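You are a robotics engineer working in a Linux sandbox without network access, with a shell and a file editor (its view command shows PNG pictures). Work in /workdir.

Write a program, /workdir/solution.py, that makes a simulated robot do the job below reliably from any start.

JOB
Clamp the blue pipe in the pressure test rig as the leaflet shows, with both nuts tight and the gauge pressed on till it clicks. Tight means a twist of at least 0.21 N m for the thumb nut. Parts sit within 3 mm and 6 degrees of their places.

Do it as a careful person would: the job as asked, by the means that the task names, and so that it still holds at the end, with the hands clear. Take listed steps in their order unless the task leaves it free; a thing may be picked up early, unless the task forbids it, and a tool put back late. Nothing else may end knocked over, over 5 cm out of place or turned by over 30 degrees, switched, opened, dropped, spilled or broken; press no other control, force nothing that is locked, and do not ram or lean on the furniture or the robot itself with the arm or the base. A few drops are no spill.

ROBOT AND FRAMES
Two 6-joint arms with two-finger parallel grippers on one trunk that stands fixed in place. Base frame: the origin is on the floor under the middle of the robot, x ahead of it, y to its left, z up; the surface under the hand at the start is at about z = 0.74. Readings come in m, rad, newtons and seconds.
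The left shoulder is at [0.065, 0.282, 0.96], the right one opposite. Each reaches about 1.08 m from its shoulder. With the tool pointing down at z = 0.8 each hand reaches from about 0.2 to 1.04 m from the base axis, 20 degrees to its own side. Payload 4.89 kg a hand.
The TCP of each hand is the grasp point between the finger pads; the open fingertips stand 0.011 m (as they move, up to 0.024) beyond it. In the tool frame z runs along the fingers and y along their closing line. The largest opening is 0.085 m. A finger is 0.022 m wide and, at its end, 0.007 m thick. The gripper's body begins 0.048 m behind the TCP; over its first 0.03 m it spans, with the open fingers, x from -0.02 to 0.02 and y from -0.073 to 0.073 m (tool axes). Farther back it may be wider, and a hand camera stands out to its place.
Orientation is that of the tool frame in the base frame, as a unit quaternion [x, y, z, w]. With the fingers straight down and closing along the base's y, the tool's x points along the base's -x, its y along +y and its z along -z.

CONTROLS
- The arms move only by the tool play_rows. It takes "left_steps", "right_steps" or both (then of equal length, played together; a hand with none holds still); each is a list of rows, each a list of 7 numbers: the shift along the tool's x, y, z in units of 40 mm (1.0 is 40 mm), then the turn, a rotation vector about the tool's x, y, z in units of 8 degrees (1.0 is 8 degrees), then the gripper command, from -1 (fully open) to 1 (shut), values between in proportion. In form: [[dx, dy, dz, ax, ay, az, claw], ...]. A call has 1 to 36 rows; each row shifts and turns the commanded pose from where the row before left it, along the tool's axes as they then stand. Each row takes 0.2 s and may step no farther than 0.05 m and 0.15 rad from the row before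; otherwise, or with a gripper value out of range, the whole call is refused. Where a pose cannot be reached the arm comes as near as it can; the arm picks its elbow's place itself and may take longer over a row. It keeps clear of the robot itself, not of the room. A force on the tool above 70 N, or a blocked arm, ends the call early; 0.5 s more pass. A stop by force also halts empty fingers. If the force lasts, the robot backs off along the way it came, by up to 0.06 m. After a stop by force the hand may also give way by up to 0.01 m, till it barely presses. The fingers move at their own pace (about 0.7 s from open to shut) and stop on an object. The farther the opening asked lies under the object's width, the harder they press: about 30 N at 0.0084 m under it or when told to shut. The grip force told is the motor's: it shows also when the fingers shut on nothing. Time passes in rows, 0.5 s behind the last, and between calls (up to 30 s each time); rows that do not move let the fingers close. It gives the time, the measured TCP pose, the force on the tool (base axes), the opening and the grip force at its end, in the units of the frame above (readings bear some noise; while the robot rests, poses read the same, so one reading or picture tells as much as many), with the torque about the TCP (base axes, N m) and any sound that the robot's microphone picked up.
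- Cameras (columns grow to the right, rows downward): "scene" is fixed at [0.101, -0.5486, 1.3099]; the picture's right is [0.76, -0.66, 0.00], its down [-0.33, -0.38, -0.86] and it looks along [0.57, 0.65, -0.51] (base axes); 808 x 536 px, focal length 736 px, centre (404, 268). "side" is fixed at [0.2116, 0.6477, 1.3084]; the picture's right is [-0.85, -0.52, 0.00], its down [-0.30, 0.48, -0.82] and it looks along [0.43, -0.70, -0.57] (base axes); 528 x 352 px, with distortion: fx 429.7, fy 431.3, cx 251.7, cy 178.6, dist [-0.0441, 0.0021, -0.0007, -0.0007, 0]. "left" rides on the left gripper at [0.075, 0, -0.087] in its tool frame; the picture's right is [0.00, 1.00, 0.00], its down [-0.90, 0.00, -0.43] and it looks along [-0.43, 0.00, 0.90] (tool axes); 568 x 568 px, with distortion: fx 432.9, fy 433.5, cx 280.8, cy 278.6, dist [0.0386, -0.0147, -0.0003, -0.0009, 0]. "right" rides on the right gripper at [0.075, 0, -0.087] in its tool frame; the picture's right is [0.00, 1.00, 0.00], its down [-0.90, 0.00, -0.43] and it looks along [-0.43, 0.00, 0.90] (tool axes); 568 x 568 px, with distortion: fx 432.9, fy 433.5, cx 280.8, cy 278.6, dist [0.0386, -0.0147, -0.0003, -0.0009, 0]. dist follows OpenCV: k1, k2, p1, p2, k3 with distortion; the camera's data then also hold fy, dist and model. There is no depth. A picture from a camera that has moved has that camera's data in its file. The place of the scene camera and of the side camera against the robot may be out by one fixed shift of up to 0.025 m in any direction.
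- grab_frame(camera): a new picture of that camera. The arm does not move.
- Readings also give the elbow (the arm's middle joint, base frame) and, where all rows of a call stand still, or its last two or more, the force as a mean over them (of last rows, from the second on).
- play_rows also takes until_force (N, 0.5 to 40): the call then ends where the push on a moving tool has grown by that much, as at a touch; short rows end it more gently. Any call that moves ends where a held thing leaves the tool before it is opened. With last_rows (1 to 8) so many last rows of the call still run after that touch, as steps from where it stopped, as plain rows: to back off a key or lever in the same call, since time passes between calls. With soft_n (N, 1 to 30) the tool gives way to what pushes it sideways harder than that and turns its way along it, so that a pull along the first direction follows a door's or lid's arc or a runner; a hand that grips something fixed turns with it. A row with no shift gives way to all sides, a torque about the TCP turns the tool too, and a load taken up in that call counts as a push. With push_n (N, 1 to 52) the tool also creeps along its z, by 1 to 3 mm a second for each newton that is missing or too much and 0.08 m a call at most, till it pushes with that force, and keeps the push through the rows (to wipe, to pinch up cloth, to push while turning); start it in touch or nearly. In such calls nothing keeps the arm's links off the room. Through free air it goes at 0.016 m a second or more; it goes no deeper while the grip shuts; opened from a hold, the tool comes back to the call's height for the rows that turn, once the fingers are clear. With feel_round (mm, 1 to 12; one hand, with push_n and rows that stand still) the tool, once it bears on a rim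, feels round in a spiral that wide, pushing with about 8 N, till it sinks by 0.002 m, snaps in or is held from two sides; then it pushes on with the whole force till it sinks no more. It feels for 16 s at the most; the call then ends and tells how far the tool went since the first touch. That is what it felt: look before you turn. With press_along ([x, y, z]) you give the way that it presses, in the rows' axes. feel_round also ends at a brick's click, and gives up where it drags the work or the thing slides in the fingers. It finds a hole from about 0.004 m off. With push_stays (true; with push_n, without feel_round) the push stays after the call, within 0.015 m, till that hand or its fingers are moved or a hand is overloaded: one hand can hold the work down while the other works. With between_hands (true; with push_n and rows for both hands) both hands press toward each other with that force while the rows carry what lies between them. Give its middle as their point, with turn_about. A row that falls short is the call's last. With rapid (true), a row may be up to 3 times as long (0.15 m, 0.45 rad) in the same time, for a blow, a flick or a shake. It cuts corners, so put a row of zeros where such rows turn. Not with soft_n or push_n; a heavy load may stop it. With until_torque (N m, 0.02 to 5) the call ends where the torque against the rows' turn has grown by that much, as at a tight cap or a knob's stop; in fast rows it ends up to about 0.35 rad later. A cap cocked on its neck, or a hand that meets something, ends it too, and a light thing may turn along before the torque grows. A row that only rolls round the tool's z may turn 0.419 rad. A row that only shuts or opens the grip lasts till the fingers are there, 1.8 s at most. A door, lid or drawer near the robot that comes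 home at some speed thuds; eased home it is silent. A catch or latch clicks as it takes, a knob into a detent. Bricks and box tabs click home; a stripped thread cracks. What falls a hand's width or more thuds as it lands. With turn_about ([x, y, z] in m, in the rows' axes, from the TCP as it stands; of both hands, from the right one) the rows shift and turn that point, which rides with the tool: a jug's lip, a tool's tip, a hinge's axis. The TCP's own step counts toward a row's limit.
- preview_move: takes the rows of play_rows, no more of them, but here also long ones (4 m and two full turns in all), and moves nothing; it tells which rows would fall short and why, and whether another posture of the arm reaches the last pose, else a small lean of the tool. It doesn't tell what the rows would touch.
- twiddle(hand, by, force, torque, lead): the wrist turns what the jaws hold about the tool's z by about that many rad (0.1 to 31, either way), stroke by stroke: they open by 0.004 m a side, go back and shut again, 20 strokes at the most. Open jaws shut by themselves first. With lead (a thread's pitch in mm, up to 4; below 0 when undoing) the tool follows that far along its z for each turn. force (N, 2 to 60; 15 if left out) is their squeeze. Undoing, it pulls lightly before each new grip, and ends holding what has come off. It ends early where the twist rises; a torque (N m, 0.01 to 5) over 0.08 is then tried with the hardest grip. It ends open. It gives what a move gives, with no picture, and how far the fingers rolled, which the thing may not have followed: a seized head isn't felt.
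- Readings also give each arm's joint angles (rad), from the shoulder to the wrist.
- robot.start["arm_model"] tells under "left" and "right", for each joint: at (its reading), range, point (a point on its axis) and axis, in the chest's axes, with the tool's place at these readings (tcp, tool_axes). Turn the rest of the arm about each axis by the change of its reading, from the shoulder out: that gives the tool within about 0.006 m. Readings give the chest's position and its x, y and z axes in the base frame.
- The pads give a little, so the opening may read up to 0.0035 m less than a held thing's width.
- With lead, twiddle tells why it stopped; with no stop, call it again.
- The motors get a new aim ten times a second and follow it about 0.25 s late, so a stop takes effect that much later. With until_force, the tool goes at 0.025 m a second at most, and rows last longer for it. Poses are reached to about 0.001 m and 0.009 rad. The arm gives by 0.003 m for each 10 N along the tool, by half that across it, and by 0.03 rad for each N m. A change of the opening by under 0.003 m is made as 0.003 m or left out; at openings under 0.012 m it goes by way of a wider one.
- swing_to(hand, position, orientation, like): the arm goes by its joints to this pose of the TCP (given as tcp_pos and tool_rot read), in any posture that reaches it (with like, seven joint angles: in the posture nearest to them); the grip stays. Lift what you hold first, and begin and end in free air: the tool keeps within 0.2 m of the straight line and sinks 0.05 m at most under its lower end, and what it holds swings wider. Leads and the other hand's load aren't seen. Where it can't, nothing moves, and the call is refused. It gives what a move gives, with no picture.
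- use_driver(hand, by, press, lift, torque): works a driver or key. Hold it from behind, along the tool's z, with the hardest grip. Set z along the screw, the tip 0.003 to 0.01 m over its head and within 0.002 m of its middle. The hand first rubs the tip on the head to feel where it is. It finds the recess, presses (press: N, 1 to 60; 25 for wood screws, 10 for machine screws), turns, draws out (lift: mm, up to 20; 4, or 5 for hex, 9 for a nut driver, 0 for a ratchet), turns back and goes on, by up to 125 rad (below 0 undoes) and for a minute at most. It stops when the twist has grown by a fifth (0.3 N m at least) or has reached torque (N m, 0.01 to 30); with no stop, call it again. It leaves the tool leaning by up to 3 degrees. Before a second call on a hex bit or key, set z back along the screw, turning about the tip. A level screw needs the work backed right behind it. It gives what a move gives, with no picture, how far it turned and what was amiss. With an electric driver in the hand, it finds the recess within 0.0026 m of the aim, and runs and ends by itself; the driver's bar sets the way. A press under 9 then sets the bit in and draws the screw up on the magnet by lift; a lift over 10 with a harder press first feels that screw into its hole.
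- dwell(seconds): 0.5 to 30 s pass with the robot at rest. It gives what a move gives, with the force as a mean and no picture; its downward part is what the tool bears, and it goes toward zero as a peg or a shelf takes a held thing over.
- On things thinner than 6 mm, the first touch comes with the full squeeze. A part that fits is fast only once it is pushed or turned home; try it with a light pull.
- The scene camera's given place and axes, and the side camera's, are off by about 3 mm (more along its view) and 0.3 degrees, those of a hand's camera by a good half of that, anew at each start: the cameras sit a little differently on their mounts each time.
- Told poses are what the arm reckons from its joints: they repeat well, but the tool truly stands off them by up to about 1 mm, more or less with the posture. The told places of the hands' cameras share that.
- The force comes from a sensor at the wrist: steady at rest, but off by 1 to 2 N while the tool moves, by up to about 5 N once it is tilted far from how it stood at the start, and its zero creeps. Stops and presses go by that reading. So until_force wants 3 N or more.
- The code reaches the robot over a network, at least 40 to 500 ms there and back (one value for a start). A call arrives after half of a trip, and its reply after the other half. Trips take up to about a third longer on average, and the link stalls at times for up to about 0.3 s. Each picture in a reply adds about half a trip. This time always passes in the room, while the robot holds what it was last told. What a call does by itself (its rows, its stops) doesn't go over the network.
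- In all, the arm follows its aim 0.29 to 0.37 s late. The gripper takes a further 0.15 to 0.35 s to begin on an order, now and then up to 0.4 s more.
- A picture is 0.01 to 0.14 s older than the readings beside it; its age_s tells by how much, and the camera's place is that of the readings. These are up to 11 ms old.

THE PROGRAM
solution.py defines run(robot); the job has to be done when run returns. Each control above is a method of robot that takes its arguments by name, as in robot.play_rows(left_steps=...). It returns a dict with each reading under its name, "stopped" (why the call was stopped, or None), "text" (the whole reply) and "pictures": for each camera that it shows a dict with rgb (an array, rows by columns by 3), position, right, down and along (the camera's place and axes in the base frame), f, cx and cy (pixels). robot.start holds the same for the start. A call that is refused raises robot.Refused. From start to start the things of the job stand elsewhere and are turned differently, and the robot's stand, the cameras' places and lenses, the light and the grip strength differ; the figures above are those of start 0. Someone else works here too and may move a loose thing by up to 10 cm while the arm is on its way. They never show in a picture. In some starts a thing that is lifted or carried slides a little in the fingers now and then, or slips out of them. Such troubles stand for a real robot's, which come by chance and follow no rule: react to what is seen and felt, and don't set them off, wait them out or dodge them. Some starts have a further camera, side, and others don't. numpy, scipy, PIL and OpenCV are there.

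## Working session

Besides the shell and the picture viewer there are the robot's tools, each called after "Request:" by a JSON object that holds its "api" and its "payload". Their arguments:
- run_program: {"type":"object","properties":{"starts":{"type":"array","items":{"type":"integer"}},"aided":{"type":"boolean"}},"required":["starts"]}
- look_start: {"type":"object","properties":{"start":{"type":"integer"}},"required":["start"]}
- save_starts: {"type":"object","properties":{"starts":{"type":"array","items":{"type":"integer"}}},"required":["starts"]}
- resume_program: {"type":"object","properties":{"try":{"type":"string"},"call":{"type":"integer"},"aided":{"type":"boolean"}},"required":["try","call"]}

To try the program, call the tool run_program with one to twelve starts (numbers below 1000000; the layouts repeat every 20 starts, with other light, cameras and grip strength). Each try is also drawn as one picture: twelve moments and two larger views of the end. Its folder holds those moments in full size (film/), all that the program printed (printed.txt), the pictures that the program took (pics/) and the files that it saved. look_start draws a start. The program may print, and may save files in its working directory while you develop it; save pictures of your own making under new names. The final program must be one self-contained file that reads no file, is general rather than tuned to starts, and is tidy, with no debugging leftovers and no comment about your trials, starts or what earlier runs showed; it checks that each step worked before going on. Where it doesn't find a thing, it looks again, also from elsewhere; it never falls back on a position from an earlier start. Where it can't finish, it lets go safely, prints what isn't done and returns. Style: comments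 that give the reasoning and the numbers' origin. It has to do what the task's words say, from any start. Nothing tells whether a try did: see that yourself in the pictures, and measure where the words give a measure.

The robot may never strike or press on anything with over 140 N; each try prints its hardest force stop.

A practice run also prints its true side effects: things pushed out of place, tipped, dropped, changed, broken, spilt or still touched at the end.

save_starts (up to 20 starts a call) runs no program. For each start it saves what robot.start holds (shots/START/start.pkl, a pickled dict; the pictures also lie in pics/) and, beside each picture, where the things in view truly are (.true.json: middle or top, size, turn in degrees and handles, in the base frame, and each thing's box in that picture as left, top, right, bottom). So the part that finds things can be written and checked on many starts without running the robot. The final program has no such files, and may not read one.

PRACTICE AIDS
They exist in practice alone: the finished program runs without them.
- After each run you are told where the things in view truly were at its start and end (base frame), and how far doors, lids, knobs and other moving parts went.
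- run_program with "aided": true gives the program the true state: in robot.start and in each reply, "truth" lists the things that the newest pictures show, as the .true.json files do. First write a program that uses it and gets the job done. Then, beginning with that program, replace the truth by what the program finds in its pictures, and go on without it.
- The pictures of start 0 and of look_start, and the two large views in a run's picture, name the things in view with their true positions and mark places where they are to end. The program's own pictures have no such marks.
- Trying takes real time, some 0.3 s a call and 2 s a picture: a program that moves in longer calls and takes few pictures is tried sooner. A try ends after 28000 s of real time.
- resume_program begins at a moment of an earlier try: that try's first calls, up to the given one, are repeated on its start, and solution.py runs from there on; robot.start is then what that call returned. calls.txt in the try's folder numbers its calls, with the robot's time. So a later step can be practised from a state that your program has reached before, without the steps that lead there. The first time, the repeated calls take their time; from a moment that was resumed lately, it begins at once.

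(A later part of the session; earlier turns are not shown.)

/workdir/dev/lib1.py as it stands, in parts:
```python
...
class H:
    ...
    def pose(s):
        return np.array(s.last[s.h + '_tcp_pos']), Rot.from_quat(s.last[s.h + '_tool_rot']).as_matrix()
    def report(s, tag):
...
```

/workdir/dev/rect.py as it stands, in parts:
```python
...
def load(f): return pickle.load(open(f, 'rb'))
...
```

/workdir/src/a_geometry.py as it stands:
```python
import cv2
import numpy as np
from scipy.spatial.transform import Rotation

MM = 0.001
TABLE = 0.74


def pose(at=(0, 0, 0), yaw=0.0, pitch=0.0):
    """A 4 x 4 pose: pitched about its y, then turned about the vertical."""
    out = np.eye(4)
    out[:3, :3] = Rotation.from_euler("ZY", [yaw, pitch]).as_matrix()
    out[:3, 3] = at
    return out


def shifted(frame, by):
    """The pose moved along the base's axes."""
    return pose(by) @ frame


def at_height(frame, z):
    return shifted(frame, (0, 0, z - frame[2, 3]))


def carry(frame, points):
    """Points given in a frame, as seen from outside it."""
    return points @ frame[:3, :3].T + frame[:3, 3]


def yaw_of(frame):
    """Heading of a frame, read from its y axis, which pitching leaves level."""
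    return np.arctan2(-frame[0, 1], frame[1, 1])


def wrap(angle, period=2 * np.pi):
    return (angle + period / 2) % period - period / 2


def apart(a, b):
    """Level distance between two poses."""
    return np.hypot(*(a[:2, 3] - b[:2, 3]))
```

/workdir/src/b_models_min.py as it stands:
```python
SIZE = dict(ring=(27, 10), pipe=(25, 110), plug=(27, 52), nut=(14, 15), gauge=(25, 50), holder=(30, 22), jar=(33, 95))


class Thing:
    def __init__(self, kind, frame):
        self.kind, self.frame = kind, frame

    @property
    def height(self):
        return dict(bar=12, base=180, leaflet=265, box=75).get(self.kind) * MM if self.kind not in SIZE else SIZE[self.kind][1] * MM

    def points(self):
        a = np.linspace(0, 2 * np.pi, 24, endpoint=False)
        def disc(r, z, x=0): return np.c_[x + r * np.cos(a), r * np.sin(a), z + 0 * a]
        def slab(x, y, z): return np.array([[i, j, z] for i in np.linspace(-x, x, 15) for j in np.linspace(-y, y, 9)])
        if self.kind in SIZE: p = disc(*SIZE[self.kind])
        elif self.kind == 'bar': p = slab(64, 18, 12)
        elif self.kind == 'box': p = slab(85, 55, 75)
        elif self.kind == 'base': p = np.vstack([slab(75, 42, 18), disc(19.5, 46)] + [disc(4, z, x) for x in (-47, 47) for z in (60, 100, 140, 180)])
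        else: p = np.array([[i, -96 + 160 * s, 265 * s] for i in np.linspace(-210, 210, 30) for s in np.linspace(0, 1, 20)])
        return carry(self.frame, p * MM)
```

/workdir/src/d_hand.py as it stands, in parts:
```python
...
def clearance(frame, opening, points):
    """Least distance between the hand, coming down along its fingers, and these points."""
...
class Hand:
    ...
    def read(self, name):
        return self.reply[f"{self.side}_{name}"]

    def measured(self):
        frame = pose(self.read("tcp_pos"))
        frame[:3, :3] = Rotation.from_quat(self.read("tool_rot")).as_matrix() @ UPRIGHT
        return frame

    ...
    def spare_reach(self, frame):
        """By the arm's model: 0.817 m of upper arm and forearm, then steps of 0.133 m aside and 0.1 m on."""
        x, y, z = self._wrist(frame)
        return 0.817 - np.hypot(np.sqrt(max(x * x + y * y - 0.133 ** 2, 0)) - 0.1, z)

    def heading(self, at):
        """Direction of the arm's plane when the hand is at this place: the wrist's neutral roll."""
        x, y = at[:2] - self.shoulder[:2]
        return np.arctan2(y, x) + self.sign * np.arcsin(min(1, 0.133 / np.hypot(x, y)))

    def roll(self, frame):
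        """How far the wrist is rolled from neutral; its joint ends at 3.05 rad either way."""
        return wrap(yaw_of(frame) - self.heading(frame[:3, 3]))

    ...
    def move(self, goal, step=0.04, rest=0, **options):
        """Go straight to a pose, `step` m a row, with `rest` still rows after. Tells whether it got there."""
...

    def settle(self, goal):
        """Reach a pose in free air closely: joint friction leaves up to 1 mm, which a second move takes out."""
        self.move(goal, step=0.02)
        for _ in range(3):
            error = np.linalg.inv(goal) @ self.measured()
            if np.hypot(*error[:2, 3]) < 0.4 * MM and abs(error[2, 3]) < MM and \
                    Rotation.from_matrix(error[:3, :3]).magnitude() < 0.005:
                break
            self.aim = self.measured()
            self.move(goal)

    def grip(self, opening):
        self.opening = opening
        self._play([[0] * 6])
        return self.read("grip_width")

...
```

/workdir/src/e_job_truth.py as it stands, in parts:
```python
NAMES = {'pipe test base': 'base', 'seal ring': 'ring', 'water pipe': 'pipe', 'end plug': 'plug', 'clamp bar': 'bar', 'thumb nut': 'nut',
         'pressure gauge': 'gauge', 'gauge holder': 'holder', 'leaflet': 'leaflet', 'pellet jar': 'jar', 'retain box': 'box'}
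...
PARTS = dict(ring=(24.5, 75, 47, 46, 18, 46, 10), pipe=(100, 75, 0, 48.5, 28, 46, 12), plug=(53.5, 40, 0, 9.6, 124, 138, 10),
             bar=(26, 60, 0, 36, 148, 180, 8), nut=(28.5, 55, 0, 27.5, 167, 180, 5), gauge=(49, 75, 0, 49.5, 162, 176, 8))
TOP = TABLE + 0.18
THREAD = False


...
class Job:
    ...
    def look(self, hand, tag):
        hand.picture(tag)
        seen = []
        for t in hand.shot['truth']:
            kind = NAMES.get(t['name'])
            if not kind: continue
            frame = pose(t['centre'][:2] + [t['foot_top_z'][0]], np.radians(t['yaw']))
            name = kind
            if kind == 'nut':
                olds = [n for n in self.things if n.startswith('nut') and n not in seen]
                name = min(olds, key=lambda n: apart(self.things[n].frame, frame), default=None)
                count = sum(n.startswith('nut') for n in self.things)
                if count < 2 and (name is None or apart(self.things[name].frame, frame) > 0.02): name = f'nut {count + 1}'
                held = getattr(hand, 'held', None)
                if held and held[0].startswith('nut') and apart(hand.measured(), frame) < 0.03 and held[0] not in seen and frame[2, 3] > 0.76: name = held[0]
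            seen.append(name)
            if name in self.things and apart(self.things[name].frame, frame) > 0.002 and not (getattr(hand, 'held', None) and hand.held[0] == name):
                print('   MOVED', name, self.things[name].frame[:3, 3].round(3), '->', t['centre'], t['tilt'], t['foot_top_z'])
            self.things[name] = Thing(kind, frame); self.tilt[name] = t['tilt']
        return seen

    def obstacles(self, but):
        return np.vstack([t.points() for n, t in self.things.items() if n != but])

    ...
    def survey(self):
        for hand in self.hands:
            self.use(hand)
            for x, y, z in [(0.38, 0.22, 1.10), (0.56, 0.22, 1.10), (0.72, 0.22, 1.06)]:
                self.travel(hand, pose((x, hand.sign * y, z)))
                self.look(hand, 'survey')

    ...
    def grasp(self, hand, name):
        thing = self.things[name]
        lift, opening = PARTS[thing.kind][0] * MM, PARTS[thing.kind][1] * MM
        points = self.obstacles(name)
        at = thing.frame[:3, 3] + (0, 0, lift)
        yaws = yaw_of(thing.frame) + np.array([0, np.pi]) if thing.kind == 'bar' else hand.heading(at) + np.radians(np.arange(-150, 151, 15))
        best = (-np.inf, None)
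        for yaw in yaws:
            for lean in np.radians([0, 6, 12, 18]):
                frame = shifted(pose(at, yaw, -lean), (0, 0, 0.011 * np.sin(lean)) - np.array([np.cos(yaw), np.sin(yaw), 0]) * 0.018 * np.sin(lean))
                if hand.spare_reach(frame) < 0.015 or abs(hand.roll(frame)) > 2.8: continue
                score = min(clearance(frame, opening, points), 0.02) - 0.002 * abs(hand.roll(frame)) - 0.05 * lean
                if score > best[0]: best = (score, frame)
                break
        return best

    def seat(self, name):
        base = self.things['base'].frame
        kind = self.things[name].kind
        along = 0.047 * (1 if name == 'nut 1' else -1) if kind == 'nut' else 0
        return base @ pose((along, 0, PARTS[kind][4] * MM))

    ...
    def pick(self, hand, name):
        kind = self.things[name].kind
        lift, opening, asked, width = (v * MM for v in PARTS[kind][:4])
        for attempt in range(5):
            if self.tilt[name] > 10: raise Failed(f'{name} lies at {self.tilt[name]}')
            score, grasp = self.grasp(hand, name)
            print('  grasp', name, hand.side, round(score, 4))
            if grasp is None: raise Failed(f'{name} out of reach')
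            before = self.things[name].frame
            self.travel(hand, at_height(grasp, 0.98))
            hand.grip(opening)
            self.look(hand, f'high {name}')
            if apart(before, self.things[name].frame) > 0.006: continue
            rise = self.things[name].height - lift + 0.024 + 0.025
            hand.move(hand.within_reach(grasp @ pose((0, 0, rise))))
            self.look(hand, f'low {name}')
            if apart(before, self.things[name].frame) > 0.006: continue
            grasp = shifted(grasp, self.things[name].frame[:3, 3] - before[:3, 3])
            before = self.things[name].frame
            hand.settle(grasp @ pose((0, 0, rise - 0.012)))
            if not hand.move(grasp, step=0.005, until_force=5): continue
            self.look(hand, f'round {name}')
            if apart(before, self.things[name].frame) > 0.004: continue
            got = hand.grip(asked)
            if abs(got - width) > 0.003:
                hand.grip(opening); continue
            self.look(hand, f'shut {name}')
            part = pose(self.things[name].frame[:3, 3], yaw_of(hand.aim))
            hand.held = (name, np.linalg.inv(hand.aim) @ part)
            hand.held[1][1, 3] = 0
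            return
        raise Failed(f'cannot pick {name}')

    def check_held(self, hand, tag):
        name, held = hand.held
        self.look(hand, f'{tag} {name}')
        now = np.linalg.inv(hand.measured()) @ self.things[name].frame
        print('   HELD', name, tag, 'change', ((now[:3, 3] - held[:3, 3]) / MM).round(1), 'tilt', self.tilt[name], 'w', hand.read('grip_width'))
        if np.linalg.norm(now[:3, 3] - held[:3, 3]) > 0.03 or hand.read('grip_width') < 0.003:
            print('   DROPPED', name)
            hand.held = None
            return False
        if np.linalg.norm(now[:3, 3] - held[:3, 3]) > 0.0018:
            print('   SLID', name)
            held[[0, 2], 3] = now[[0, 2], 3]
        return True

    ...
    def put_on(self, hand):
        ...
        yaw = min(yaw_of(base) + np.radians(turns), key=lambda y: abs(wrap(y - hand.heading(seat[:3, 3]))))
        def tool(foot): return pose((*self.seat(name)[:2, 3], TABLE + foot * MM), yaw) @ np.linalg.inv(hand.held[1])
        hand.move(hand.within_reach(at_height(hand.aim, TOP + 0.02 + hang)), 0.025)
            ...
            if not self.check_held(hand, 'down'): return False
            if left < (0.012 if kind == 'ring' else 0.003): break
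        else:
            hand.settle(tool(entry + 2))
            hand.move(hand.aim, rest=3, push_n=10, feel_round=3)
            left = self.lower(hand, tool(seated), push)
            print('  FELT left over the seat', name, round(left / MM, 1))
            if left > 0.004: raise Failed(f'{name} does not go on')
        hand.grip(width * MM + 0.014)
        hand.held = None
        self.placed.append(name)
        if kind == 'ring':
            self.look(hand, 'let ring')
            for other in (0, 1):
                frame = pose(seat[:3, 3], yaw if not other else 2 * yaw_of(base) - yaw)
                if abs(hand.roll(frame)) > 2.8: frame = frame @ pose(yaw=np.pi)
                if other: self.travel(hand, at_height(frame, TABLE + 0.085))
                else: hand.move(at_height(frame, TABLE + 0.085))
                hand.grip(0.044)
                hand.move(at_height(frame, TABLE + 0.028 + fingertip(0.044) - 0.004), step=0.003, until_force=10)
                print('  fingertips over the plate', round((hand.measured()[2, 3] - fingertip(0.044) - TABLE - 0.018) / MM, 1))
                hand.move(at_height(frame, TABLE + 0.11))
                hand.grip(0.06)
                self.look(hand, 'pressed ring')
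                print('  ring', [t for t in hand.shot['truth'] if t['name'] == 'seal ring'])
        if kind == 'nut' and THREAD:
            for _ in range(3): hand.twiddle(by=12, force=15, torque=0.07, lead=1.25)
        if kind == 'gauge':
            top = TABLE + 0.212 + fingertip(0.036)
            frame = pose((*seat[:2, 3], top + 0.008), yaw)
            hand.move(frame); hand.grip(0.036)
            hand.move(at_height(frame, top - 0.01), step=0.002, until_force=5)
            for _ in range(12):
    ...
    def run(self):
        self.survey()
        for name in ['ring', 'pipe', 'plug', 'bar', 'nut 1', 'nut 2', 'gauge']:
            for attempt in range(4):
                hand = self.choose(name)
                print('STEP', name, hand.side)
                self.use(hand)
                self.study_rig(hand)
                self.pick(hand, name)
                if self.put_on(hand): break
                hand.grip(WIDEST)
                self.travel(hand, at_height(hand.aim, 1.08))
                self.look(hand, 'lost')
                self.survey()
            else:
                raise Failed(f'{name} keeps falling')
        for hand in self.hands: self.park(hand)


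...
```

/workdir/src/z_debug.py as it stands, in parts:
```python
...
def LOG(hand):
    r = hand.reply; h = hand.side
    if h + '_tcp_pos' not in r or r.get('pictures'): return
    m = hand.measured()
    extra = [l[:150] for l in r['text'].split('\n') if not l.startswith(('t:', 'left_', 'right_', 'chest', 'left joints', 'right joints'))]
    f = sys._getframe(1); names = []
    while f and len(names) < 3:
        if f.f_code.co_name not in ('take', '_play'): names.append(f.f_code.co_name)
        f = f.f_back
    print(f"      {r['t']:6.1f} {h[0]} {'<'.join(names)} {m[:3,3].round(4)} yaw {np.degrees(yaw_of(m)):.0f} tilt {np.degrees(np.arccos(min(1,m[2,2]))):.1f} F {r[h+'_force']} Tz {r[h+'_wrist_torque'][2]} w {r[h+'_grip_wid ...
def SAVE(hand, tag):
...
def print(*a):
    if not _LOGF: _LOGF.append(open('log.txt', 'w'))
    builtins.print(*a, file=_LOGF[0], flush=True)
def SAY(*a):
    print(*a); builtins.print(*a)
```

```bash
cd /workdir; cat > dev/show.py <<'E'
import sys, pickle, glob, numpy as np, cv2
# usage: show.py out cols scale crop gamma pkl...
out, cols, scale, crop, gamma = sys.argv[1], int(sys.argv[2]), float(sys.argv[3]), sys.argv[4], float(sys.argv[5])
ims = []
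for f in sys.argv[6:]:
    im = pickle.load(open(f, 'rb'))['pic']['rgb']
    if crop != '-':
        l, t, r, b = map(int, crop.split(',')); im = im[t:b, l:r]
    im = cv2.resize((255 * (im / 255.) ** gamma).astype('uint8'), None, fx=scale, fy=scale, interpolation=cv2.INTER_AREA if scale < 1 else cv2.INTER_CUBIC)
    cv2.putText(im, f.split('/')[-2][4:].replace('start', '') + ' ' + f.split('/')[-1][1:-4], (2, 11), 0, 0.4, (255, 255, 0))
    ims.append(im)
while len(ims) % cols: ims.append(ims[0] * 0)
cv2.imwrite(out, np.vstack([np.hstack(ims[i:i + cols]) for i in range(0, len(ims), cols)])[:, :, ::-1])
E
python3 dev/show.py tmp/a.png 4 1.1 130,200,430,480 0.6 runs/014_start0/s0{11,12,23,24}*.pkl; grep -n "ring\|grip" runs/00[5-8]_start4/printed.txt | cut -c1-210 | head -30
```

```text
runs/005_start4/printed.txt:6:grip right 0.054 0.0544 0.1 [0.9, -0.2, -0.4]
runs/005_start4/printed.txt:7:grip right 0.028 0.028 0.1 [0.7, -0.1, -0.3]
runs/005_start4/printed.txt:8:grip right 0.008 0.0083 0.1 [1.0, -0.4, -0.5]
runs/005_start4/printed.txt:9:grip right 0.085 0.0851 0.1 [1.0, -0.3, -0.5]
runs/005_start4/printed.txt:11:grip right 0.07 0.0701 0.1 [-0.1, -0.5, 0.3]
runs/005_start4/printed.txt:15:grip right 0 0.0496 25.9 [0.1, -0.2, -0.8]
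runs/005_start4/printed.txt:25:grip right 0.07 0.0701 0.1 [0.4, -0.8, -0.3]
runs/005_start4/printed.txt:27:grip right 0.048 0.048 0.0 [0.2, -0.7, -0.3]
runs/005_start4/printed.txt:31:grip right 0 0.0275 25.9 [-0.4, -0.3, 0.4]
runs/005_start4/printed.txt:41:grip right 0.048 0.0488 0.1 [0.4, -0.5, -0.6]
runs/005_start4/printed.txt:44:grip right 0.028999999999999998 0.0288 0.1 [0.2, -0.2, -0.5]
runs/005_start4/printed.txt:48:grip right 0 0.0096 25.7 [0.3, -1.5, 3.1]
runs/006_start4/printed.txt:46:grip left 0.066 0.0664 0.1 [0.4, -0.4, -0.7]
runs/006_start4/printed.txt:49:grip left 0.057 0.0573 0.1 [0.5, 0.4, 0.3]
runs/006_start4/printed.txt:50:grip left 0.054 0.0544 0.1 [0.6, 0.2, 0.6]
runs/006_start4/printed.txt:51:grip left 0.051 0.0509 0.6 [0.5, 0.1, 0.6]
runs/006_start4/printed.txt:52:grip left 0.048 0.0472 1.6 [0.0, 0.1, 1.1]
runs/006_start4/printed.txt:53:grip left 0.06 0.06 0.0 [0.5, 0.0, 0.4]
runs/006_start4/printed.txt:54:grip left 0.052 0.0512 1.0 [0.0, -0.1, 1.1]
runs/006_start4/printed.txt:68:grip left 0.062 0.0616 0.0 [0.3, 0.6, 1.0]
runs/007_start4/printed.txt:3:grip 0.066 [0.6608 0.3403 0.9501] err [-0.2  0.3  0.1] [0. 0. 0.] F [-0.1, 0.0, 0.2] T [0.01, -0.02, 0.01] w 0.0664 0.0 t 5.7
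runs/007_start4/printed.txt:5:grip 0.045 [0.6603 0.3399 0.7651] err [-0.7 -0.1  0.6] [0. 0. 0.] F [0.2, 0.3, 2.1] T [-0.06, 0.05, 0.0] w 0.044 1.5 t 9.8
runs/007_start4/printed.txt:7:   truth  seal ring [0.661, 0.34, 0.76] -122.0 0 [0.755, 0.765] [0.054, 0.054, 0.01]
runs/007_start4/printed.txt:9:   truth  seal ring [0.661, 0.34, 0.76] -122.0 0 [0.755, 0.765] [0.054, 0.054, 0.01]
runs/007_start4/printed.txt:11:   truth  seal ring [0.661, 0.34, 0.97] -122.0 0 [0.965, 0.975] [0.054, 0.054, 0.01]
runs/007_start4/printed.txt:13:   truth  seal ring [0.631, 0.022, 0.97] -159.0 0 [0.965, 0.976] [0.054, 0.054, 0.01]
runs/007_start4/printed.txt:15:   truth  seal ring [0.632, 0.022, 0.8] -159.0 0 [0.795, 0.805] [0.054, 0.054, 0.01]
runs/007_start4/printed.txt:17:   truth  seal ring [0.632, 0.022, 0.796] -159.0 0 [0.791, 0.801] [0.054, 0.054, 0.01]
runs/007_start4/printed.txt:19:   truth  seal ring [0.632, 0.022, 0.793] -159.0 0 [0.788, 0.798] [0.054, 0.054, 0.01]
runs/007_start4/printed.txt:21:   truth  seal ring [0.632, 0.022, 0.79] -159.0 4 [0.783, 0.797] [0.054, 0.054, 0.01]
```

View /workdir/tmp/a.png

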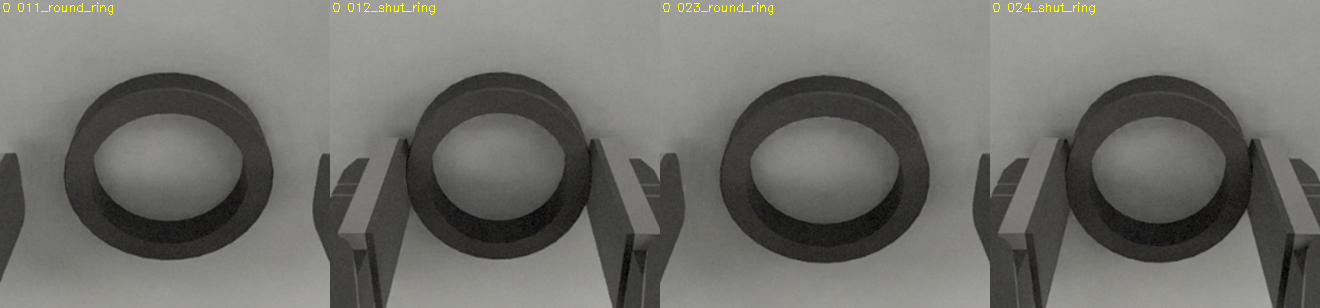

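```bash
cd /workdir/src && python3 - <<'E'
s=open('d_hand.py').read()
a=s.index('    def settle'); b=s.index('    def grip')
s=s[:a]+'''    def settle(self, goal):
        """Come down to a pose in free air closely. Joint friction leaves up to 1 mm; most of
        that is taken out on the last 4 mm down, in which the joints keep their way of turning."""
        for rise in (4, 2, 0):
            self.move(shifted(goal, (0, 0, rise * MM)), step=0.015)
            now = self.measured()
            error = now[:3, 3] - self.aim[:3, 3]
            print('   settle', rise, (error / MM).round(1), np.degrees(Rotation.from_matrix(now[:3, :3] @ self.aim[:3, :3].T).as_rotvec()).round(1))
            if rise and np.hypot(*error[:2]) > 0.4 * MM:
                self.aim = shifted(self.aim, 0.7 * error)

'''+s[b:]
open('d_hand.py','w').write(s)
s=open('e_job_truth.py').read()
s=s.replace("        self.survey()\n        for name in","""        self.survey()
        self.variant = VARIANTS[int(round(self.things['base'].frame[0, 3] * 1000))]
        SAY('variant', self.variant)
        PARTS['ring'] = (28.4, 22, 0, 8, 42, 46, 6) if self.variant == 'C' else (24, 75, 40, 40, 46, 46, 4)
        for name in""")
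s=s.replace("THREAD = False","THREAD = False\nVARIANTS = dict(zip([544,667,356,627,631,488,492,401,683,461,512,465,658,640,614,466,638,664,687,651], 'ABCABCABCABCABCABCAB'))")
s=s.replace("""                if hand.spare_reach(frame) < 0.015""","""                if name == 'ring' and self.variant == 'C': frame = frame @ pose((0, 0.0218, 0))
                if hand.spare_reach(frame) < 0.015""")
s=s.replace("if self.tilt[name] > 10:","if 10 < self.tilt[name] < 170 or self.tilt[name] > 10 and name not in ('ring', 'pipe', 'bar'):")
s=s.replace("            hand.settle(grasp @ pose((0, 0, rise - 0.012)))\n","            hand.move(grasp @ pose((0, 0, rise - 0.012)))\n")
s=s.replace("if abs(got - width) > 0.003:","if abs(got - width) > (0.006 if name == 'ring' else 0.003):")
s=s.replace("            hand.held[1][1, 3] = 0\n","            hand.held[1][1, 3] = -0.0218 if name == 'ring' and self.variant == 'C' else 0\n")
s=s.replace("""        def tool(foot):""","""        if name == 'ring' and self.variant == 'C':
            def merit(y):
                f = pose(seat[:3, 3], y) @ np.linalg.inv(held)
                return min(0.012, clearance(f, 0.02, self.obstacles(name)) if 0 else clearance(f, 0.02, np.array([p for p in self.obstacles(name) if p[2] > 0.79]))) - 0.002 * abs(hand.roll(f))
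            yaw = max(np.radians(np.arange(0, 360, 10)), key=merit); print('  merit', merit(yaw), np.degrees(wrap(yaw - yaw_of(base))))
        def tool(foot):""")
s=s.replace("""        hand.grip(width * MM + 0.014)
""","""        if name == 'ring' and self.variant == 'A':
            hand.grip(0.048)
            hand.move(tool(41), step=0.002, until_force=8)
            hand.grip(0.053)
            hand.move(tool(21), step=0.003, until_force=10)
        hand.grip(0.066 if name == 'ring' and self.variant != 'C' else width * MM + 0.014)
""")
s=s.replace("""            self.look(hand, 'let ring')
""","""            self.look(hand, 'let ring')
            SAY('ring let go', [(t['tilt'], t['foot_top_z']) for t in hand.shot['truth'] if t['name'] == 'seal ring'])
            yaw = min(yaw_of(base) + np.radians(turns), key=lambda y: abs(wrap(y - hand.heading(seat[:3, 3]))))
""")
s=s.replace("if other: self.travel","if other or self.variant == 'C': self.travel")
s=s.replace("print('  ring', [t for t in","SAY('ring pressed', [(t['tilt'], t['foot_top_z']) for t in")
s=s.replace("print('   DROPPED'","SAY('DROPPED'").replace("print('   SLID', name)","SAY('SLID', name, tag, ((now[:3, 3] - held[:3, 3]) / MM).round(1), self.tilt[name])")
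s=s.replace("SAY('DROPPED', name)","SAY('DROPPED', name, tag)")
open('e_job_truth.py','w').write(s)
E
cat a_geometry.py b_models_min.py d_hand.py e_job_truth.py z_debug.py > ../solution.py; cd ..
cat > dev/mock.py <<'E'
"""Kinematic stand-in for the robot, to catch crashes before a real try (truth mode)."""
import sys, pickle, json, glob, runpy, os, numpy as np
from scipy.spatial.transform import Rotation as Rot
class Mock:
    class Refused(Exception): pass
    def __init__(s, n):
        s.start = pickle.load(open(f'/workdir/shots/{n}/start.pkl', 'rb')); d = {}
        for f in glob.glob(f'/workdir/shots/{n}/pics/*.true.json'):
            for t in json.load(open(f))['things']: d[(t['name'], tuple(t['centre']))] = t
        s.things = list(d.values()); s.t = 0
        s.p = {h: np.array(s.start[h + '_tcp_pos']) for h in ('left', 'right')}
        s.R = {h: Rot.from_quat(s.start[h + '_tool_rot']) for h in s.p}; s.w = dict(left=.085, right=.085); s.held = dict(left=None, right=None)
    def reply(s):
        r = dict(stopped=None, text='', t=s.t)
        for h in s.p:
            r.update({h + '_tcp_pos': s.p[h].round(4).tolist(), h + '_tool_rot': s.R[h].as_quat().tolist(), h + '_force': [0, 0, 0], h + '_mean force': [0, 0, 0], h + '_wrist_torque': [0, 0, 0], h + '_grip_width': s.w[h], h + '_finger_force': 0})
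        return r
    def play_rows(s, left_steps=None, right_steps=None, **kw):
        h, rows = ('left', left_steps) if left_steps else ('right', right_steps)
        assert 1 <= len(rows) <= 36
        for r in rows:
            assert np.linalg.norm(r[:3]) * .04 <= .05 and np.radians(np.linalg.norm(r[3:6]) * 8) <= .15, r
            s.p[h] = s.p[h] + s.R[h].apply(np.array(r[:3]) * .04); s.R[h] = s.R[h] * Rot.from_rotvec(np.radians(r[3:6]) * 8)
            w = (1 - r[6]) / 2 * .085
            near = [t for t in s.things if np.hypot(*(t['centre'][:2] - s.p[h][:2])) < .025 and abs(s.p[h][2] - t['foot_top_z'][1]) < .025 and t['foot_top_z'][0] < .745]
            if s.held[h] and w > s.w[h] + .002: s.held[h] = None
            elif near and not s.held[h] and w < .041 and w < s.w[h] - .002:
                t = near[0]; s.held[h] = (t, s.R[h].inv().apply(np.r_[t['centre'][:2], t['foot_top_z'][0]] - s.p[h]))
                s.w[h] = {'seal ring': max(w, .008), 'water pipe': .0485, 'end plug': .0096, 'clamp bar': .036, 'thumb nut': .0275}.get(t['name'], .0495)
            if s.held[h]:
                t, o = s.held[h]; q = s.p[h] + s.R[h].apply(o); t['centre'] = q.tolist(); t['foot_top_z'] = [q[2], q[2] + t['size'][2]]
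            else: s.w[h] = w
        s.t += 1 + .2 * len(rows)
        return s.reply()
    def grab_frame(s, camera): return dict(pictures={camera: {}}, truth=s.things)
os.makedirs('/workdir/tmp/mock', exist_ok=True); os.chdir('/workdir/tmp/mock')
for n in sys.argv[1:]: runpy.run_path('/workdir/solution.py')['run'](Mock(int(n)))
E
python3 dev/mock.py 0 1 2 6 2>&1 | tail -30
```

```text
variant A
ring let go [(0, [np.float64(0.78), np.float64(0.79)])]
ring pressed [(0, [np.float64(0.78), np.float64(0.79)])]
ring pressed [(0, [np.float64(0.78), np.float64(0.79)])]
ALL DONE 0.76285144
variant B
ring let go [(0, [np.float64(0.7800000000000001), np.float64(0.7900000000000001)])]
ring pressed [(0, [np.float64(0.7800000000000001), np.float64(0.7900000000000001)])]
ring pressed [(0, [np.float64(0.7800000000000001), np.float64(0.7900000000000001)])]
ALL DONE 1.000402758
variant C
ring let go [(0, [np.float64(0.776), np.float64(0.786)])]
ring pressed [(0, [np.float64(0.776), np.float64(0.786)])]
ring pressed [(0, [np.float64(0.776), np.float64(0.786)])]
ALL DONE 1.324772903
variant A
ring let go [(0, [np.float64(0.78), np.float64(0.79)])]
ring pressed [(0, [np.float64(0.78), np.float64(0.79)])]
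ring pressed [(0, [np.float64(0.78), np.float64(0.79)])]
ALL DONE 1.568026258
```

Request:
{"api": "run_program", "payload": {"starts": [0,1,2,3,4,5,6,7,8,9,10,11], "aided": true}}

```text
start 0: the program ran to its end; ended at 312 s after 239 calls; force stops 0; side effects: none; picture: runs/015_start0/film.png
truly, at the start (base frame, m): pipe test base middle [0.544, 0.098, 0.83], turned 160.0 degrees; seal ring middle [0.486, 0.263, 0.745], turned 151.0 degrees; water pipe middle [0.695, 0.104, 0.795], turned -138.0 degrees; end plug middle [0.688, 0.241, 0.766], turned -34.0 degrees; clamp bar middle [0.721, -0.089, 0.746], turned 105.0 degrees; thumb nut middle [0.417, -0.093, 0.747], turned 143.0 degrees; thumb nut middle [0.638, -0.109, 0.747], turned 129.0 degrees; pressure gauge middle [0.768, -0.223, 0.765], turned 143.0 degrees; gauge holder middle [0.66, -0.26, 0.751], turned -90.0 degrees; pellet jar middle [0.95, 0.45, 0.787], turned -89.0 degrees; leaflet middle [0.914, 0.06, 0.873], turned -91.0 degrees; retain box middle [0.93, 0.61, 0.777], turned -96.0 degrees
truly, at the end (base frame, m): pipe test base middle [0.544, 0.098, 0.83], turned 160.0 degrees; seal ring middle [0.544, 0.098, 0.763], turned 97.0 degrees; water pipe middle [0.545, 0.098, 0.823], turned 178.0 degrees; end plug middle [0.545, 0.097, 0.89], turned -90.0 degrees; clamp bar middle [0.544, 0.098, 0.894], turned 160.0 degrees; thumb nut middle [0.5, 0.114, 0.915], turned 127.0 degrees; thumb nut middle [0.588, 0.082, 0.915], turned 102.0 degrees; pressure gauge middle [0.831, -0.294, 0.765], turned -71.0 degrees; gauge holder middle [0.66, -0.26, 0.751], turned -90.0 degrees; leaflet middle [0.914, 0.06, 0.873], turned -91.0 degrees
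variant A
ring let go [(0, [0.758, 0.768])]
ring pressed [(0, [0.758, 0.768])]
ring pressed [(0, [0.758, 0.768])]
DROPPED gauge lifted
FAILED gauge lies at 180

start 1: the program ran to its end; ended at 277 s after 210 calls; force stops 0; side effects: none; picture: runs/015_start1/film.png
truly, at the start (base frame, m): pipe test base middle [0.667, 0.104, 0.83], turned -163.0 degrees; seal ring middle [0.918, 0.224, 0.745], turned -131.0 degrees; water pipe middle [0.646, -0.111, 0.795], turned -4.0 degrees; end plug middle [0.856, 0.027, 0.766], turned 98.0 degrees; clamp bar middle [0.767, -0.101, 0.746], turned 103.0 degrees; thumb nut middle [0.839, -0.155, 0.747], turned 160.0 degrees; thumb nut middle [0.909, -0.07, 0.747], turned -72.0 degrees; pressure gauge middle [0.718, -0.236, 0.765], turned -157.0 degrees; gauge holder middle [0.86, -0.36, 0.751], turned -90.0 degrees
truly, at the end (base frame, m): pipe test base middle [0.667, 0.104, 0.83], turned -163.0 degrees; seal ring middle [0.667, 0.104, 0.763], turned -151.0 degrees; water pipe middle [0.666, 0.104, 0.823], turned 5.0 degrees; end plug middle [0.666, 0.103, 0.89], turned 93.0 degrees; clamp bar middle [0.667, 0.103, 0.894], turned -163.0 degrees; thumb nut middle [0.622, 0.09, 0.915], turned -153.0 degrees; thumb nut middle [0.712, 0.118, 0.915], turned -29.0 degrees; pressure gauge middle [0.719, -0.35, 0.762], turned -170.0 degrees; gauge holder middle [0.86, -0.36, 0.751], turned -90.0 degrees; leaflet middle [1.085, -0.024, 0.873], turned -89.0 degrees
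variant B
SLID ring over [-0.7 -0.9 -1.9] 0
SLID ring down [ 0.  -0.2  2.1] 0
ring let go [(0, [0.758, 0.768])]
ring pressed [(0, [0.758, 0.768])]
ring pressed [(0, [0.758, 0.768])]
SLID nut 1 lifted [-1.4  0.4  1.7] 0
FAILED gauge lies at 92

start 2: the program ran to its end; ended at 331 s after 244 calls; force stops 0; side effects: none; picture: runs/015_start2/film.png
truly, at the start (base frame, m): pipe test base middle [0.356, -0.051, 0.83], turned -111.0 degrees; seal ring middle [0.459, 0.386, 0.745], turned -108.0 degrees; water pipe middle [0.525, 0.291, 0.795], turned 38.0 degrees; end plug middle [0.585, 0.094, 0.766], turned -134.0 degrees; clamp bar middle [0.695, -0.11, 0.746], turned 110.0 degrees; thumb nut middle [0.586, 0.166, 0.747], turned -105.0 degrees; thumb nut middle [0.589, -0.279, 0.747], turned 28.0 degrees; pressure gauge middle [0.555, -0.028, 0.765], turned 82.0 degrees; gauge holder middle [0.61, -0.21, 0.751], turned -90.0 degrees; leaflet middle [0.835, 0.197, 0.873], turned -85.0 degrees
truly, at the end (base frame, m): pipe test base middle [0.356, -0.051, 0.83], turned -111.0 degrees; seal ring middle [0.356, -0.052, 0.763], turned 137.0 degrees; water pipe middle [0.356, -0.051, 0.823], turned -34.0 degrees; end plug middle [0.356, -0.051, 0.89], turned 175.0 degrees; clamp bar middle [0.355, -0.051, 0.894], turned 69.0 degrees; thumb nut middle [0.339, -0.095, 0.915], turned -164.0 degrees; thumb nut middle [0.372, -0.007, 0.915], turned 13.0 degrees; pressure gauge middle [0.356, -0.051, 0.925], turned 42.0 degrees
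variant C
ring let go [(0, [0.758, 0.768])]
ring pressed [(0, [0.758, 0.768])]
ring pressed [(0, [0.758, 0.768])]
SLID pipe near [1.7 0.1 0.9] 0
ALL DONE 2.402342292

start 3: the program ran to its end; ended at 374 s after 276 calls; force stops 0; side effects: none; picture: runs/015_start3/film.png
truly, at the start (base frame, m): pipe test base middle [0.627, -0.067, 0.83], turned -155.0 degrees; seal ring middle [0.714, 0.205, 0.745], turned -12.0 degrees; water pipe middle [0.514, 0.137, 0.795], turned 59.0 degrees; end plug middle [0.712, 0.356, 0.766], turned 28.0 degrees; clamp bar middle [0.419, -0.077, 0.746], turned 56.0 degrees; thumb nut middle [0.731, -0.268, 0.747], turned -147.0 degrees; thumb nut middle [0.617, -0.375, 0.747], turned 110.0 degrees; pressure gauge middle [0.637, -0.189, 0.765], turned 1.0 degrees; gauge holder middle [0.66, -0.31, 0.751], turned -90.0 degrees; leaflet middle [0.876, 0.051, 0.873], turned -94.0 degrees
truly, at the end (base frame, m): pipe test base middle [0.627, -0.067, 0.83], turned -155.0 degrees; seal ring middle [0.628, -0.067, 0.763], turned -19.0 degrees; water pipe middle [0.627, -0.067, 0.823], turned 61.0 degrees; end plug middle [0.627, -0.067, 0.89], turned 2.0 degrees; clamp bar middle [0.626, -0.067, 0.894], turned -155.0 degrees; thumb nut middle [0.585, -0.087, 0.915], turned -163.0 degrees; thumb nut middle [0.67, -0.048, 0.915], turned 73.0 degrees; pressure gauge middle [0.627, -0.067, 0.925], turned -24.0 degrees; gauge holder middle [0.66, -0.31, 0.751], turned -90.0 degrees
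variant A
SLID ring lifted [-0.2 -0.6 -2.3] 0
SLID ring down [ 0.1 -0.8  1.7] 0
ring let go [(28, [0.763, 0.799])]
ring pressed [(29, [0.763, 0.8])]
ring pressed [(28, [0.764, 0.799])]
SLID plug lifted [ 0.6 -0.8 -1.6] 0
SLID nut 1 lifted [-2.   0.2  0.2] 0
ALL DONE 2.468617925

start 4: the program ran to its end; ended at 424 s after 261 calls; force stops 0; side effects: none; picture: runs/015_start4/film.png
truly, at the start (base frame, m): pipe test base middle [0.631, 0.023, 0.83], turned 103.0 degrees; seal ring middle [0.661, 0.34, 0.745], turned -122.0 degrees; water pipe middle [0.605, 0.226, 0.795], turned 76.0 degrees; end plug middle [0.427, 0.235, 0.766], turned -83.0 degrees; clamp bar middle [0.52, -0.321, 0.746], turned 139.0 degrees; thumb nut middle [0.545, -0.097, 0.747], turned 66.0 degrees; thumb nut middle [0.764, -0.408, 0.747], turned -67.0 degrees; pressure gauge middle [0.668, -0.179, 0.765], turned -18.0 degrees; gauge holder middle [0.66, -0.31, 0.751], turned -90.0 degrees
truly, at the end (base frame, m): pipe test base middle [0.631, 0.023, 0.83], turned 103.0 degrees; seal ring middle [0.631, 0.024, 0.763], turned -167.0 degrees; water pipe middle [0.631, 0.023, 0.823], turned 45.0 degrees; end plug middle [0.632, 0.022, 0.89], turned -112.0 degrees; clamp bar middle [0.631, 0.023, 0.894], turned -77.0 degrees; thumb nut middle [0.62, 0.069, 0.915], turned 66.0 degrees; thumb nut middle [0.641, -0.023, 0.915], turned 19.0 degrees; pressure gauge middle [0.632, 0.022, 0.925], turned 35.0 degrees; gauge holder middle [0.66, -0.31, 0.751], turned -90.0 degrees
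variant B
ring let go [(20, [0.767, 0.796])]
ring pressed [(18, [0.766, 0.796])]
ring pressed [(18, [0.768, 0.794])]
SLID plug lifted [ 0.7 -0.2 -1.7] 0
SLID bar lifted [-1.4  0.3  1.2] 0
SLID nut 1 lifted [ 0.4 -0.1 -4.7] 0
SLID gauge lifted [-2.4  0.1 -1.9] 1
ALL DONE 2.370462927

start 5: the program ran to its end; ended at 353 s after 266 calls; force stops 0; side effects: none; picture: runs/015_start5/film.png
truly, at the start (base frame, m): pipe test base middle [0.488, 0.1, 0.83], turned -76.0 degrees; seal ring middle [0.456, 0.297, 0.745], turned 6.0 degrees; water pipe middle [0.657, 0.257, 0.795], turned 153.0 degrees; end plug middle [0.712, 0.415, 0.766], turned -78.0 degrees; clamp bar middle [0.467, -0.033, 0.746], turned -10.0 degrees; thumb nut middle [0.594, 0.0, 0.747], turned 60.0 degrees; thumb nut middle [0.674, 0.016, 0.747], turned -171.0 degrees; pressure gauge middle [0.498, -0.187, 0.765], turned 145.0 degrees; gauge holder middle [0.61, -0.26, 0.751], turned -90.0 degrees; leaflet middle [0.841, 0.054, 0.873], turned -94.0 degrees
truly, at the end (base frame, m): pipe test base middle [0.488, 0.1, 0.83], turned -76.0 degrees; seal ring middle [0.488, 0.1, 0.763], turned -64.0 degrees; water pipe middle [0.488, 0.099, 0.823], turned 120.0 degrees; end plug middle [0.489, 0.1, 0.89], turned -120.0 degrees; clamp bar middle [0.488, 0.1, 0.894], turned -76.0 degrees; thumb nut middle [0.499, 0.054, 0.915], turned 20.0 degrees; thumb nut middle [0.477, 0.146, 0.915], turned 175.0 degrees; pressure gauge middle [0.489, 0.1, 0.925], turned 155.0 degrees
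variant C
ring let go [(10, [0.767, 0.789])]
ring pressed [(0, [0.758, 0.768])]
ring pressed [(0, [0.758, 0.768])]
SLID pipe over [ 1.3 -0.8 -1.4] 0
SLID pipe near [-1.5 -0.1  1.2] 0
DROPPED bar lifted
SLID gauge over [ 0.2  0.2 -7.4] 0
ALL DONE 2.377678332

start 6: the program ran to its end; ended at 453 s after 272 calls; force stops 0; side effects: none; picture: runs/015_start6/film.png
truly, at the start (base frame, m): pipe test base middle [0.492, -0.36, 0.83], turned 104.0 degrees; seal ring middle [0.609, 0.182, 0.745], turned 48.0 degrees; water pipe middle [0.585, 0.075, 0.795], turned -95.0 degrees; end plug middle [0.712, 0.098, 0.766], turned 87.0 degrees; clamp bar middle [0.689, -0.195, 0.746], turned -91.0 degrees; thumb nut middle [0.741, -0.093, 0.747], turned 172.0 degrees; thumb nut middle [0.772, -0.159, 0.747], turned -93.0 degrees; pressure gauge middle [0.571, -0.18, 0.765], turned -111.0 degrees; gauge holder middle [0.71, -0.36, 0.751], turned -90.0 degrees; leaflet middle [0.947, -0.052, 0.873], turned -88.0 degrees
truly, at the end (base frame, m): pipe test base middle [0.492, -0.36, 0.83], turned 104.0 degrees; seal ring middle [0.492, -0.36, 0.763], turned -23.0 degrees; water pipe middle [0.492, -0.36, 0.823], turned -163.0 degrees; end plug middle [0.492, -0.36, 0.89], turned 22.0 degrees; clamp bar middle [0.492, -0.36, 0.894], turned 104.0 degrees; thumb nut middle [0.481, -0.314, 0.915], turned 121.0 degrees; thumb nut middle [0.503, -0.406, 0.915], turned -139.0 degrees; pressure gauge middle [0.492, -0.36, 0.925], turned -158.0 degrees
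variant A
SLID ring over [ 0.6 -0.1 -2.1] 0
ring let go [(0, [0.758, 0.768])]
ring pressed [(0, [0.758, 0.768])]
ring pressed [(0, [0.758, 0.768])]
ALL DONE 2.405153704

start 7: the program ran to its end; ended at 75 s after 52 calls; force stops 0; side effects: none; picture: runs/015_start7/film.png
truly, at the start (base frame, m): pipe test base middle [0.401, 0.049, 0.83], turned -164.0 degrees; seal ring middle [0.524, 0.269, 0.745], turned -50.0 degrees; water pipe middle [0.614, 0.201, 0.795], turned -74.0 degrees; end plug middle [0.569, 0.018, 0.766], turned 112.0 degrees; clamp bar middle [0.549, -0.134, 0.746], turned -63.0 degrees; thumb nut middle [0.523, 0.168, 0.747], turned 16.0 degrees; thumb nut middle [0.6, 0.126, 0.747], turned 62.0 degrees; pressure gauge middle [0.354, -0.071, 0.765], turned 124.0 degrees; gauge holder middle [0.61, -0.26, 0.751], turned -90.0 degrees; pellet jar middle [0.9, 0.45, 0.787], turned -89.0 degrees; leaflet middle [0.849, -0.013, 0.873], turned -87.0 degrees
truly, at the end (base frame, m): pipe test base middle [0.401, 0.049, 0.83], turned -164.0 degrees; seal ring middle [0.403, 0.058, 0.781], turned -61.0 degrees; water pipe middle [0.614, 0.201, 0.795], turned -74.0 degrees; end plug middle [0.569, 0.018, 0.766], turned 112.0 degrees; clamp bar middle [0.549, -0.134, 0.746], turned -63.0 degrees; thumb nut middle [0.523, 0.168, 0.747], turned 16.0 degrees; thumb nut middle [0.6, 0.126, 0.747], turned 62.0 degrees; pressure gauge middle [0.354, -0.071, 0.765], turned 124.0 degrees
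variant B
DROPPED ring over
FAILED ring lies at 45

start 8: the program ran to its end; ended at 74 s after 52 calls; force stops 0; side effects: none; picture: runs/015_start8/film.png
truly, at the start (base frame, m): pipe test base middle [0.683, 0.124, 0.83], turned -99.0 degrees; seal ring middle [0.634, 0.259, 0.745], turned -152.0 degrees; water pipe middle [0.443, -0.009, 0.795], turned -99.0 degrees; end plug middle [0.575, 0.116, 0.766], turned -82.0 degrees; clamp bar middle [0.542, -0.017, 0.746], turned 102.0 degrees; thumb nut middle [0.436, -0.091, 0.747], turned 53.0 degrees; thumb nut middle [0.607, -0.168, 0.747], turned -120.0 degrees; pressure gauge middle [0.743, -0.193, 0.765], turned -144.0 degrees; gauge holder middle [0.66, -0.26, 0.751], turned -90.0 degrees; leaflet middle [0.9, 0.101, 0.873], turned -88.0 degrees
truly, at the end (base frame, m): pipe test base middle [0.683, 0.124, 0.83], turned -99.0 degrees; seal ring middle [0.636, 0.132, 0.76], turned 9.0 degrees; water pipe middle [0.443, -0.009, 0.795], turned -99.0 degrees; end plug middle [0.575, 0.116, 0.766], turned -82.0 degrees; clamp bar middle [0.542, -0.017, 0.746], turned 102.0 degrees; thumb nut middle [0.436, -0.091, 0.747], turned 53.0 degrees; thumb nut middle [0.607, -0.168, 0.747], turned -120.0 degrees; pressure gauge middle [0.743, -0.193, 0.765], turned -144.0 degrees
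variant C
DROPPED ring over
FAILED ring lies at 38

start 9: the program ran to its end; ended at 386 s after 281 calls; force stops 0; side effects: none; picture: runs/015_start9/film.png
truly, at the start (base frame, m): pipe test base middle [0.461, -0.138, 0.83], turned 125.0 degrees; seal ring middle [0.522, 0.07, 0.745], turned -95.0 degrees; water pipe middle [0.662, 0.2, 0.795], turned -121.0 degrees; end plug middle [0.609, -0.057, 0.766], turned -23.0 degrees; clamp bar middle [0.595, -0.239, 0.746], turned -82.0 degrees; thumb nut middle [0.44, -0.379, 0.747], turned -179.0 degrees; thumb nut middle [0.58, -0.126, 0.747], turned 179.0 degrees; pressure gauge middle [0.71, -0.45, 0.765], turned 63.0 degrees; gauge holder middle [0.61, -0.41, 0.751], turned -90.0 degrees; leaflet middle [0.834, -0.123, 0.873], turned -82.0 degrees
truly, at the end (base frame, m): pipe test base middle [0.461, -0.138, 0.83], turned 125.0 degrees; seal ring middle [0.461, -0.138, 0.763], turned -90.0 degrees; water pipe middle [0.461, -0.138, 0.823], turned -127.0 degrees; end plug middle [0.461, -0.138, 0.89], turned -7.0 degrees; clamp bar middle [0.46, -0.138, 0.894], turned -55.0 degrees; thumb nut middle [0.434, -0.099, 0.915], turned -180.0 degrees; thumb nut middle [0.487, -0.177, 0.915], turned -99.0 degrees; pressure gauge middle [0.461, -0.138, 0.925], turned 63.0 degrees; gauge holder middle [0.61, -0.41, 0.751], turned -90.0 degrees
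variant A
ring let go [(0, [0.758, 0.768])]
ring pressed [(0, [0.758, 0.768])]
ring pressed [(0, [0.758, 0.768])]
SLID nut 2 lifted [ 0.9 -0.5  2.8] 0
ALL DONE 2.280575287

start 10: the program ran to its end; ended at 425 s after 258 calls; force stops 0; side effects: none; picture: runs/015_start10/film.png
truly, at the start (base frame, m): pipe test base middle [0.512, 0.074, 0.83], turned 163.0 degrees; seal ring middle [0.461, 0.183, 0.745], turned 82.0 degrees; water pipe middle [0.311, 0.071, 0.795], turned 36.0 degrees; end plug middle [0.597, 0.323, 0.766], turned 36.0 degrees; clamp bar middle [0.572, -0.113, 0.746], turned -125.0 degrees; thumb nut middle [0.463, -0.226, 0.747], turned 79.0 degrees; thumb nut middle [0.471, -0.368, 0.747], turned 121.0 degrees; pressure gauge middle [0.421, -0.074, 0.765], turned -121.0 degrees; gauge holder middle [0.61, -0.31, 0.751], turned -90.0 degrees; leaflet middle [0.843, 0.029, 0.873], turned -88.0 degrees; pellet jar middle [0.9, 0.4, 0.787], turned -89.0 degrees
truly, at the end (base frame, m): pipe test base middle [0.512, 0.074, 0.83], turned 163.0 degrees; seal ring middle [0.512, 0.073, 0.763], turned 81.0 degrees; water pipe middle [0.513, 0.074, 0.823], turned 15.0 degrees; end plug middle [0.513, 0.074, 0.89], turned -24.0 degrees; clamp bar middle [0.513, 0.074, 0.894], turned -17.0 degrees; thumb nut middle [0.467, 0.088, 0.915], turned 71.0 degrees; thumb nut middle [0.557, 0.06, 0.915], turned 156.0 degrees; pressure gauge middle [0.513, 0.074, 0.925], turned -137.0 degrees; gauge holder middle [0.61, -0.31, 0.751], turned -90.0 degrees
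variant B
ring let go [(0, [0.758, 0.768])]
ring pressed [(0, [0.758, 0.768])]
ring pressed [(0, [0.758, 0.768])]
SLID bar over [1.9 0.  0.2] 0
SLID nut 2 lifted [-2.1 -0.1  0.2] 0
SLID gauge lifted [3.3 0.3 2.7] 0
ALL DONE 2.269071947

start 11: the program ran to its end; ended at 420 s after 278 calls; force stops 0; side effects: none; picture: runs/015_start11/film.png
truly, at the start (base frame, m): pipe test base middle [0.465, -0.028, 0.83], turned 55.0 degrees; seal ring middle [0.652, -0.073, 0.745], turned -136.0 degrees; water pipe middle [0.742, 0.256, 0.795], turned -110.0 degrees; end plug middle [0.563, 0.126, 0.766], turned 42.0 degrees; clamp bar middle [0.397, -0.212, 0.746], turned 105.0 degrees; thumb nut middle [0.494, -0.254, 0.747], turned -40.0 degrees; thumb nut middle [0.727, -0.018, 0.747], turned 25.0 degrees; pressure gauge middle [0.609, -0.243, 0.765], turned 113.0 degrees; gauge holder middle [0.66, -0.36, 0.751], turned -90.0 degrees; leaflet middle [0.896, -0.006, 0.873], turned -89.0 degrees
truly, at the end (base frame, m): pipe test base middle [0.465, -0.028, 0.83], turned 55.0 degrees; seal ring middle [0.466, -0.028, 0.763], turned 135.0 degrees; water pipe middle [0.466, -0.027, 0.823], turned 170.0 degrees; end plug middle [0.465, -0.028, 0.89], turned -24.0 degrees; clamp bar middle [0.466, -0.028, 0.894], turned 55.0 degrees; thumb nut middle [0.492, 0.011, 0.915], turned 30.0 degrees; thumb nut middle [0.438, -0.066, 0.915], turned -37.0 degrees; pressure gauge middle [0.465, -0.028, 0.925], turned 120.0 degrees; gauge holder middle [0.66, -0.36, 0.751], turned -90.0 degrees
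variant C
ring let go [(0, [0.758, 0.768])]
ring pressed [(0, [0.758, 0.768])]
ring pressed [(0, [0.758, 0.768])]
SLID pipe near [ 0.9  0.9 -6.3] 0
DROPPED plug lifted
SLID gauge over [-2.1 -0.5  0.5] 0
ALL DONE 2.550962447
```

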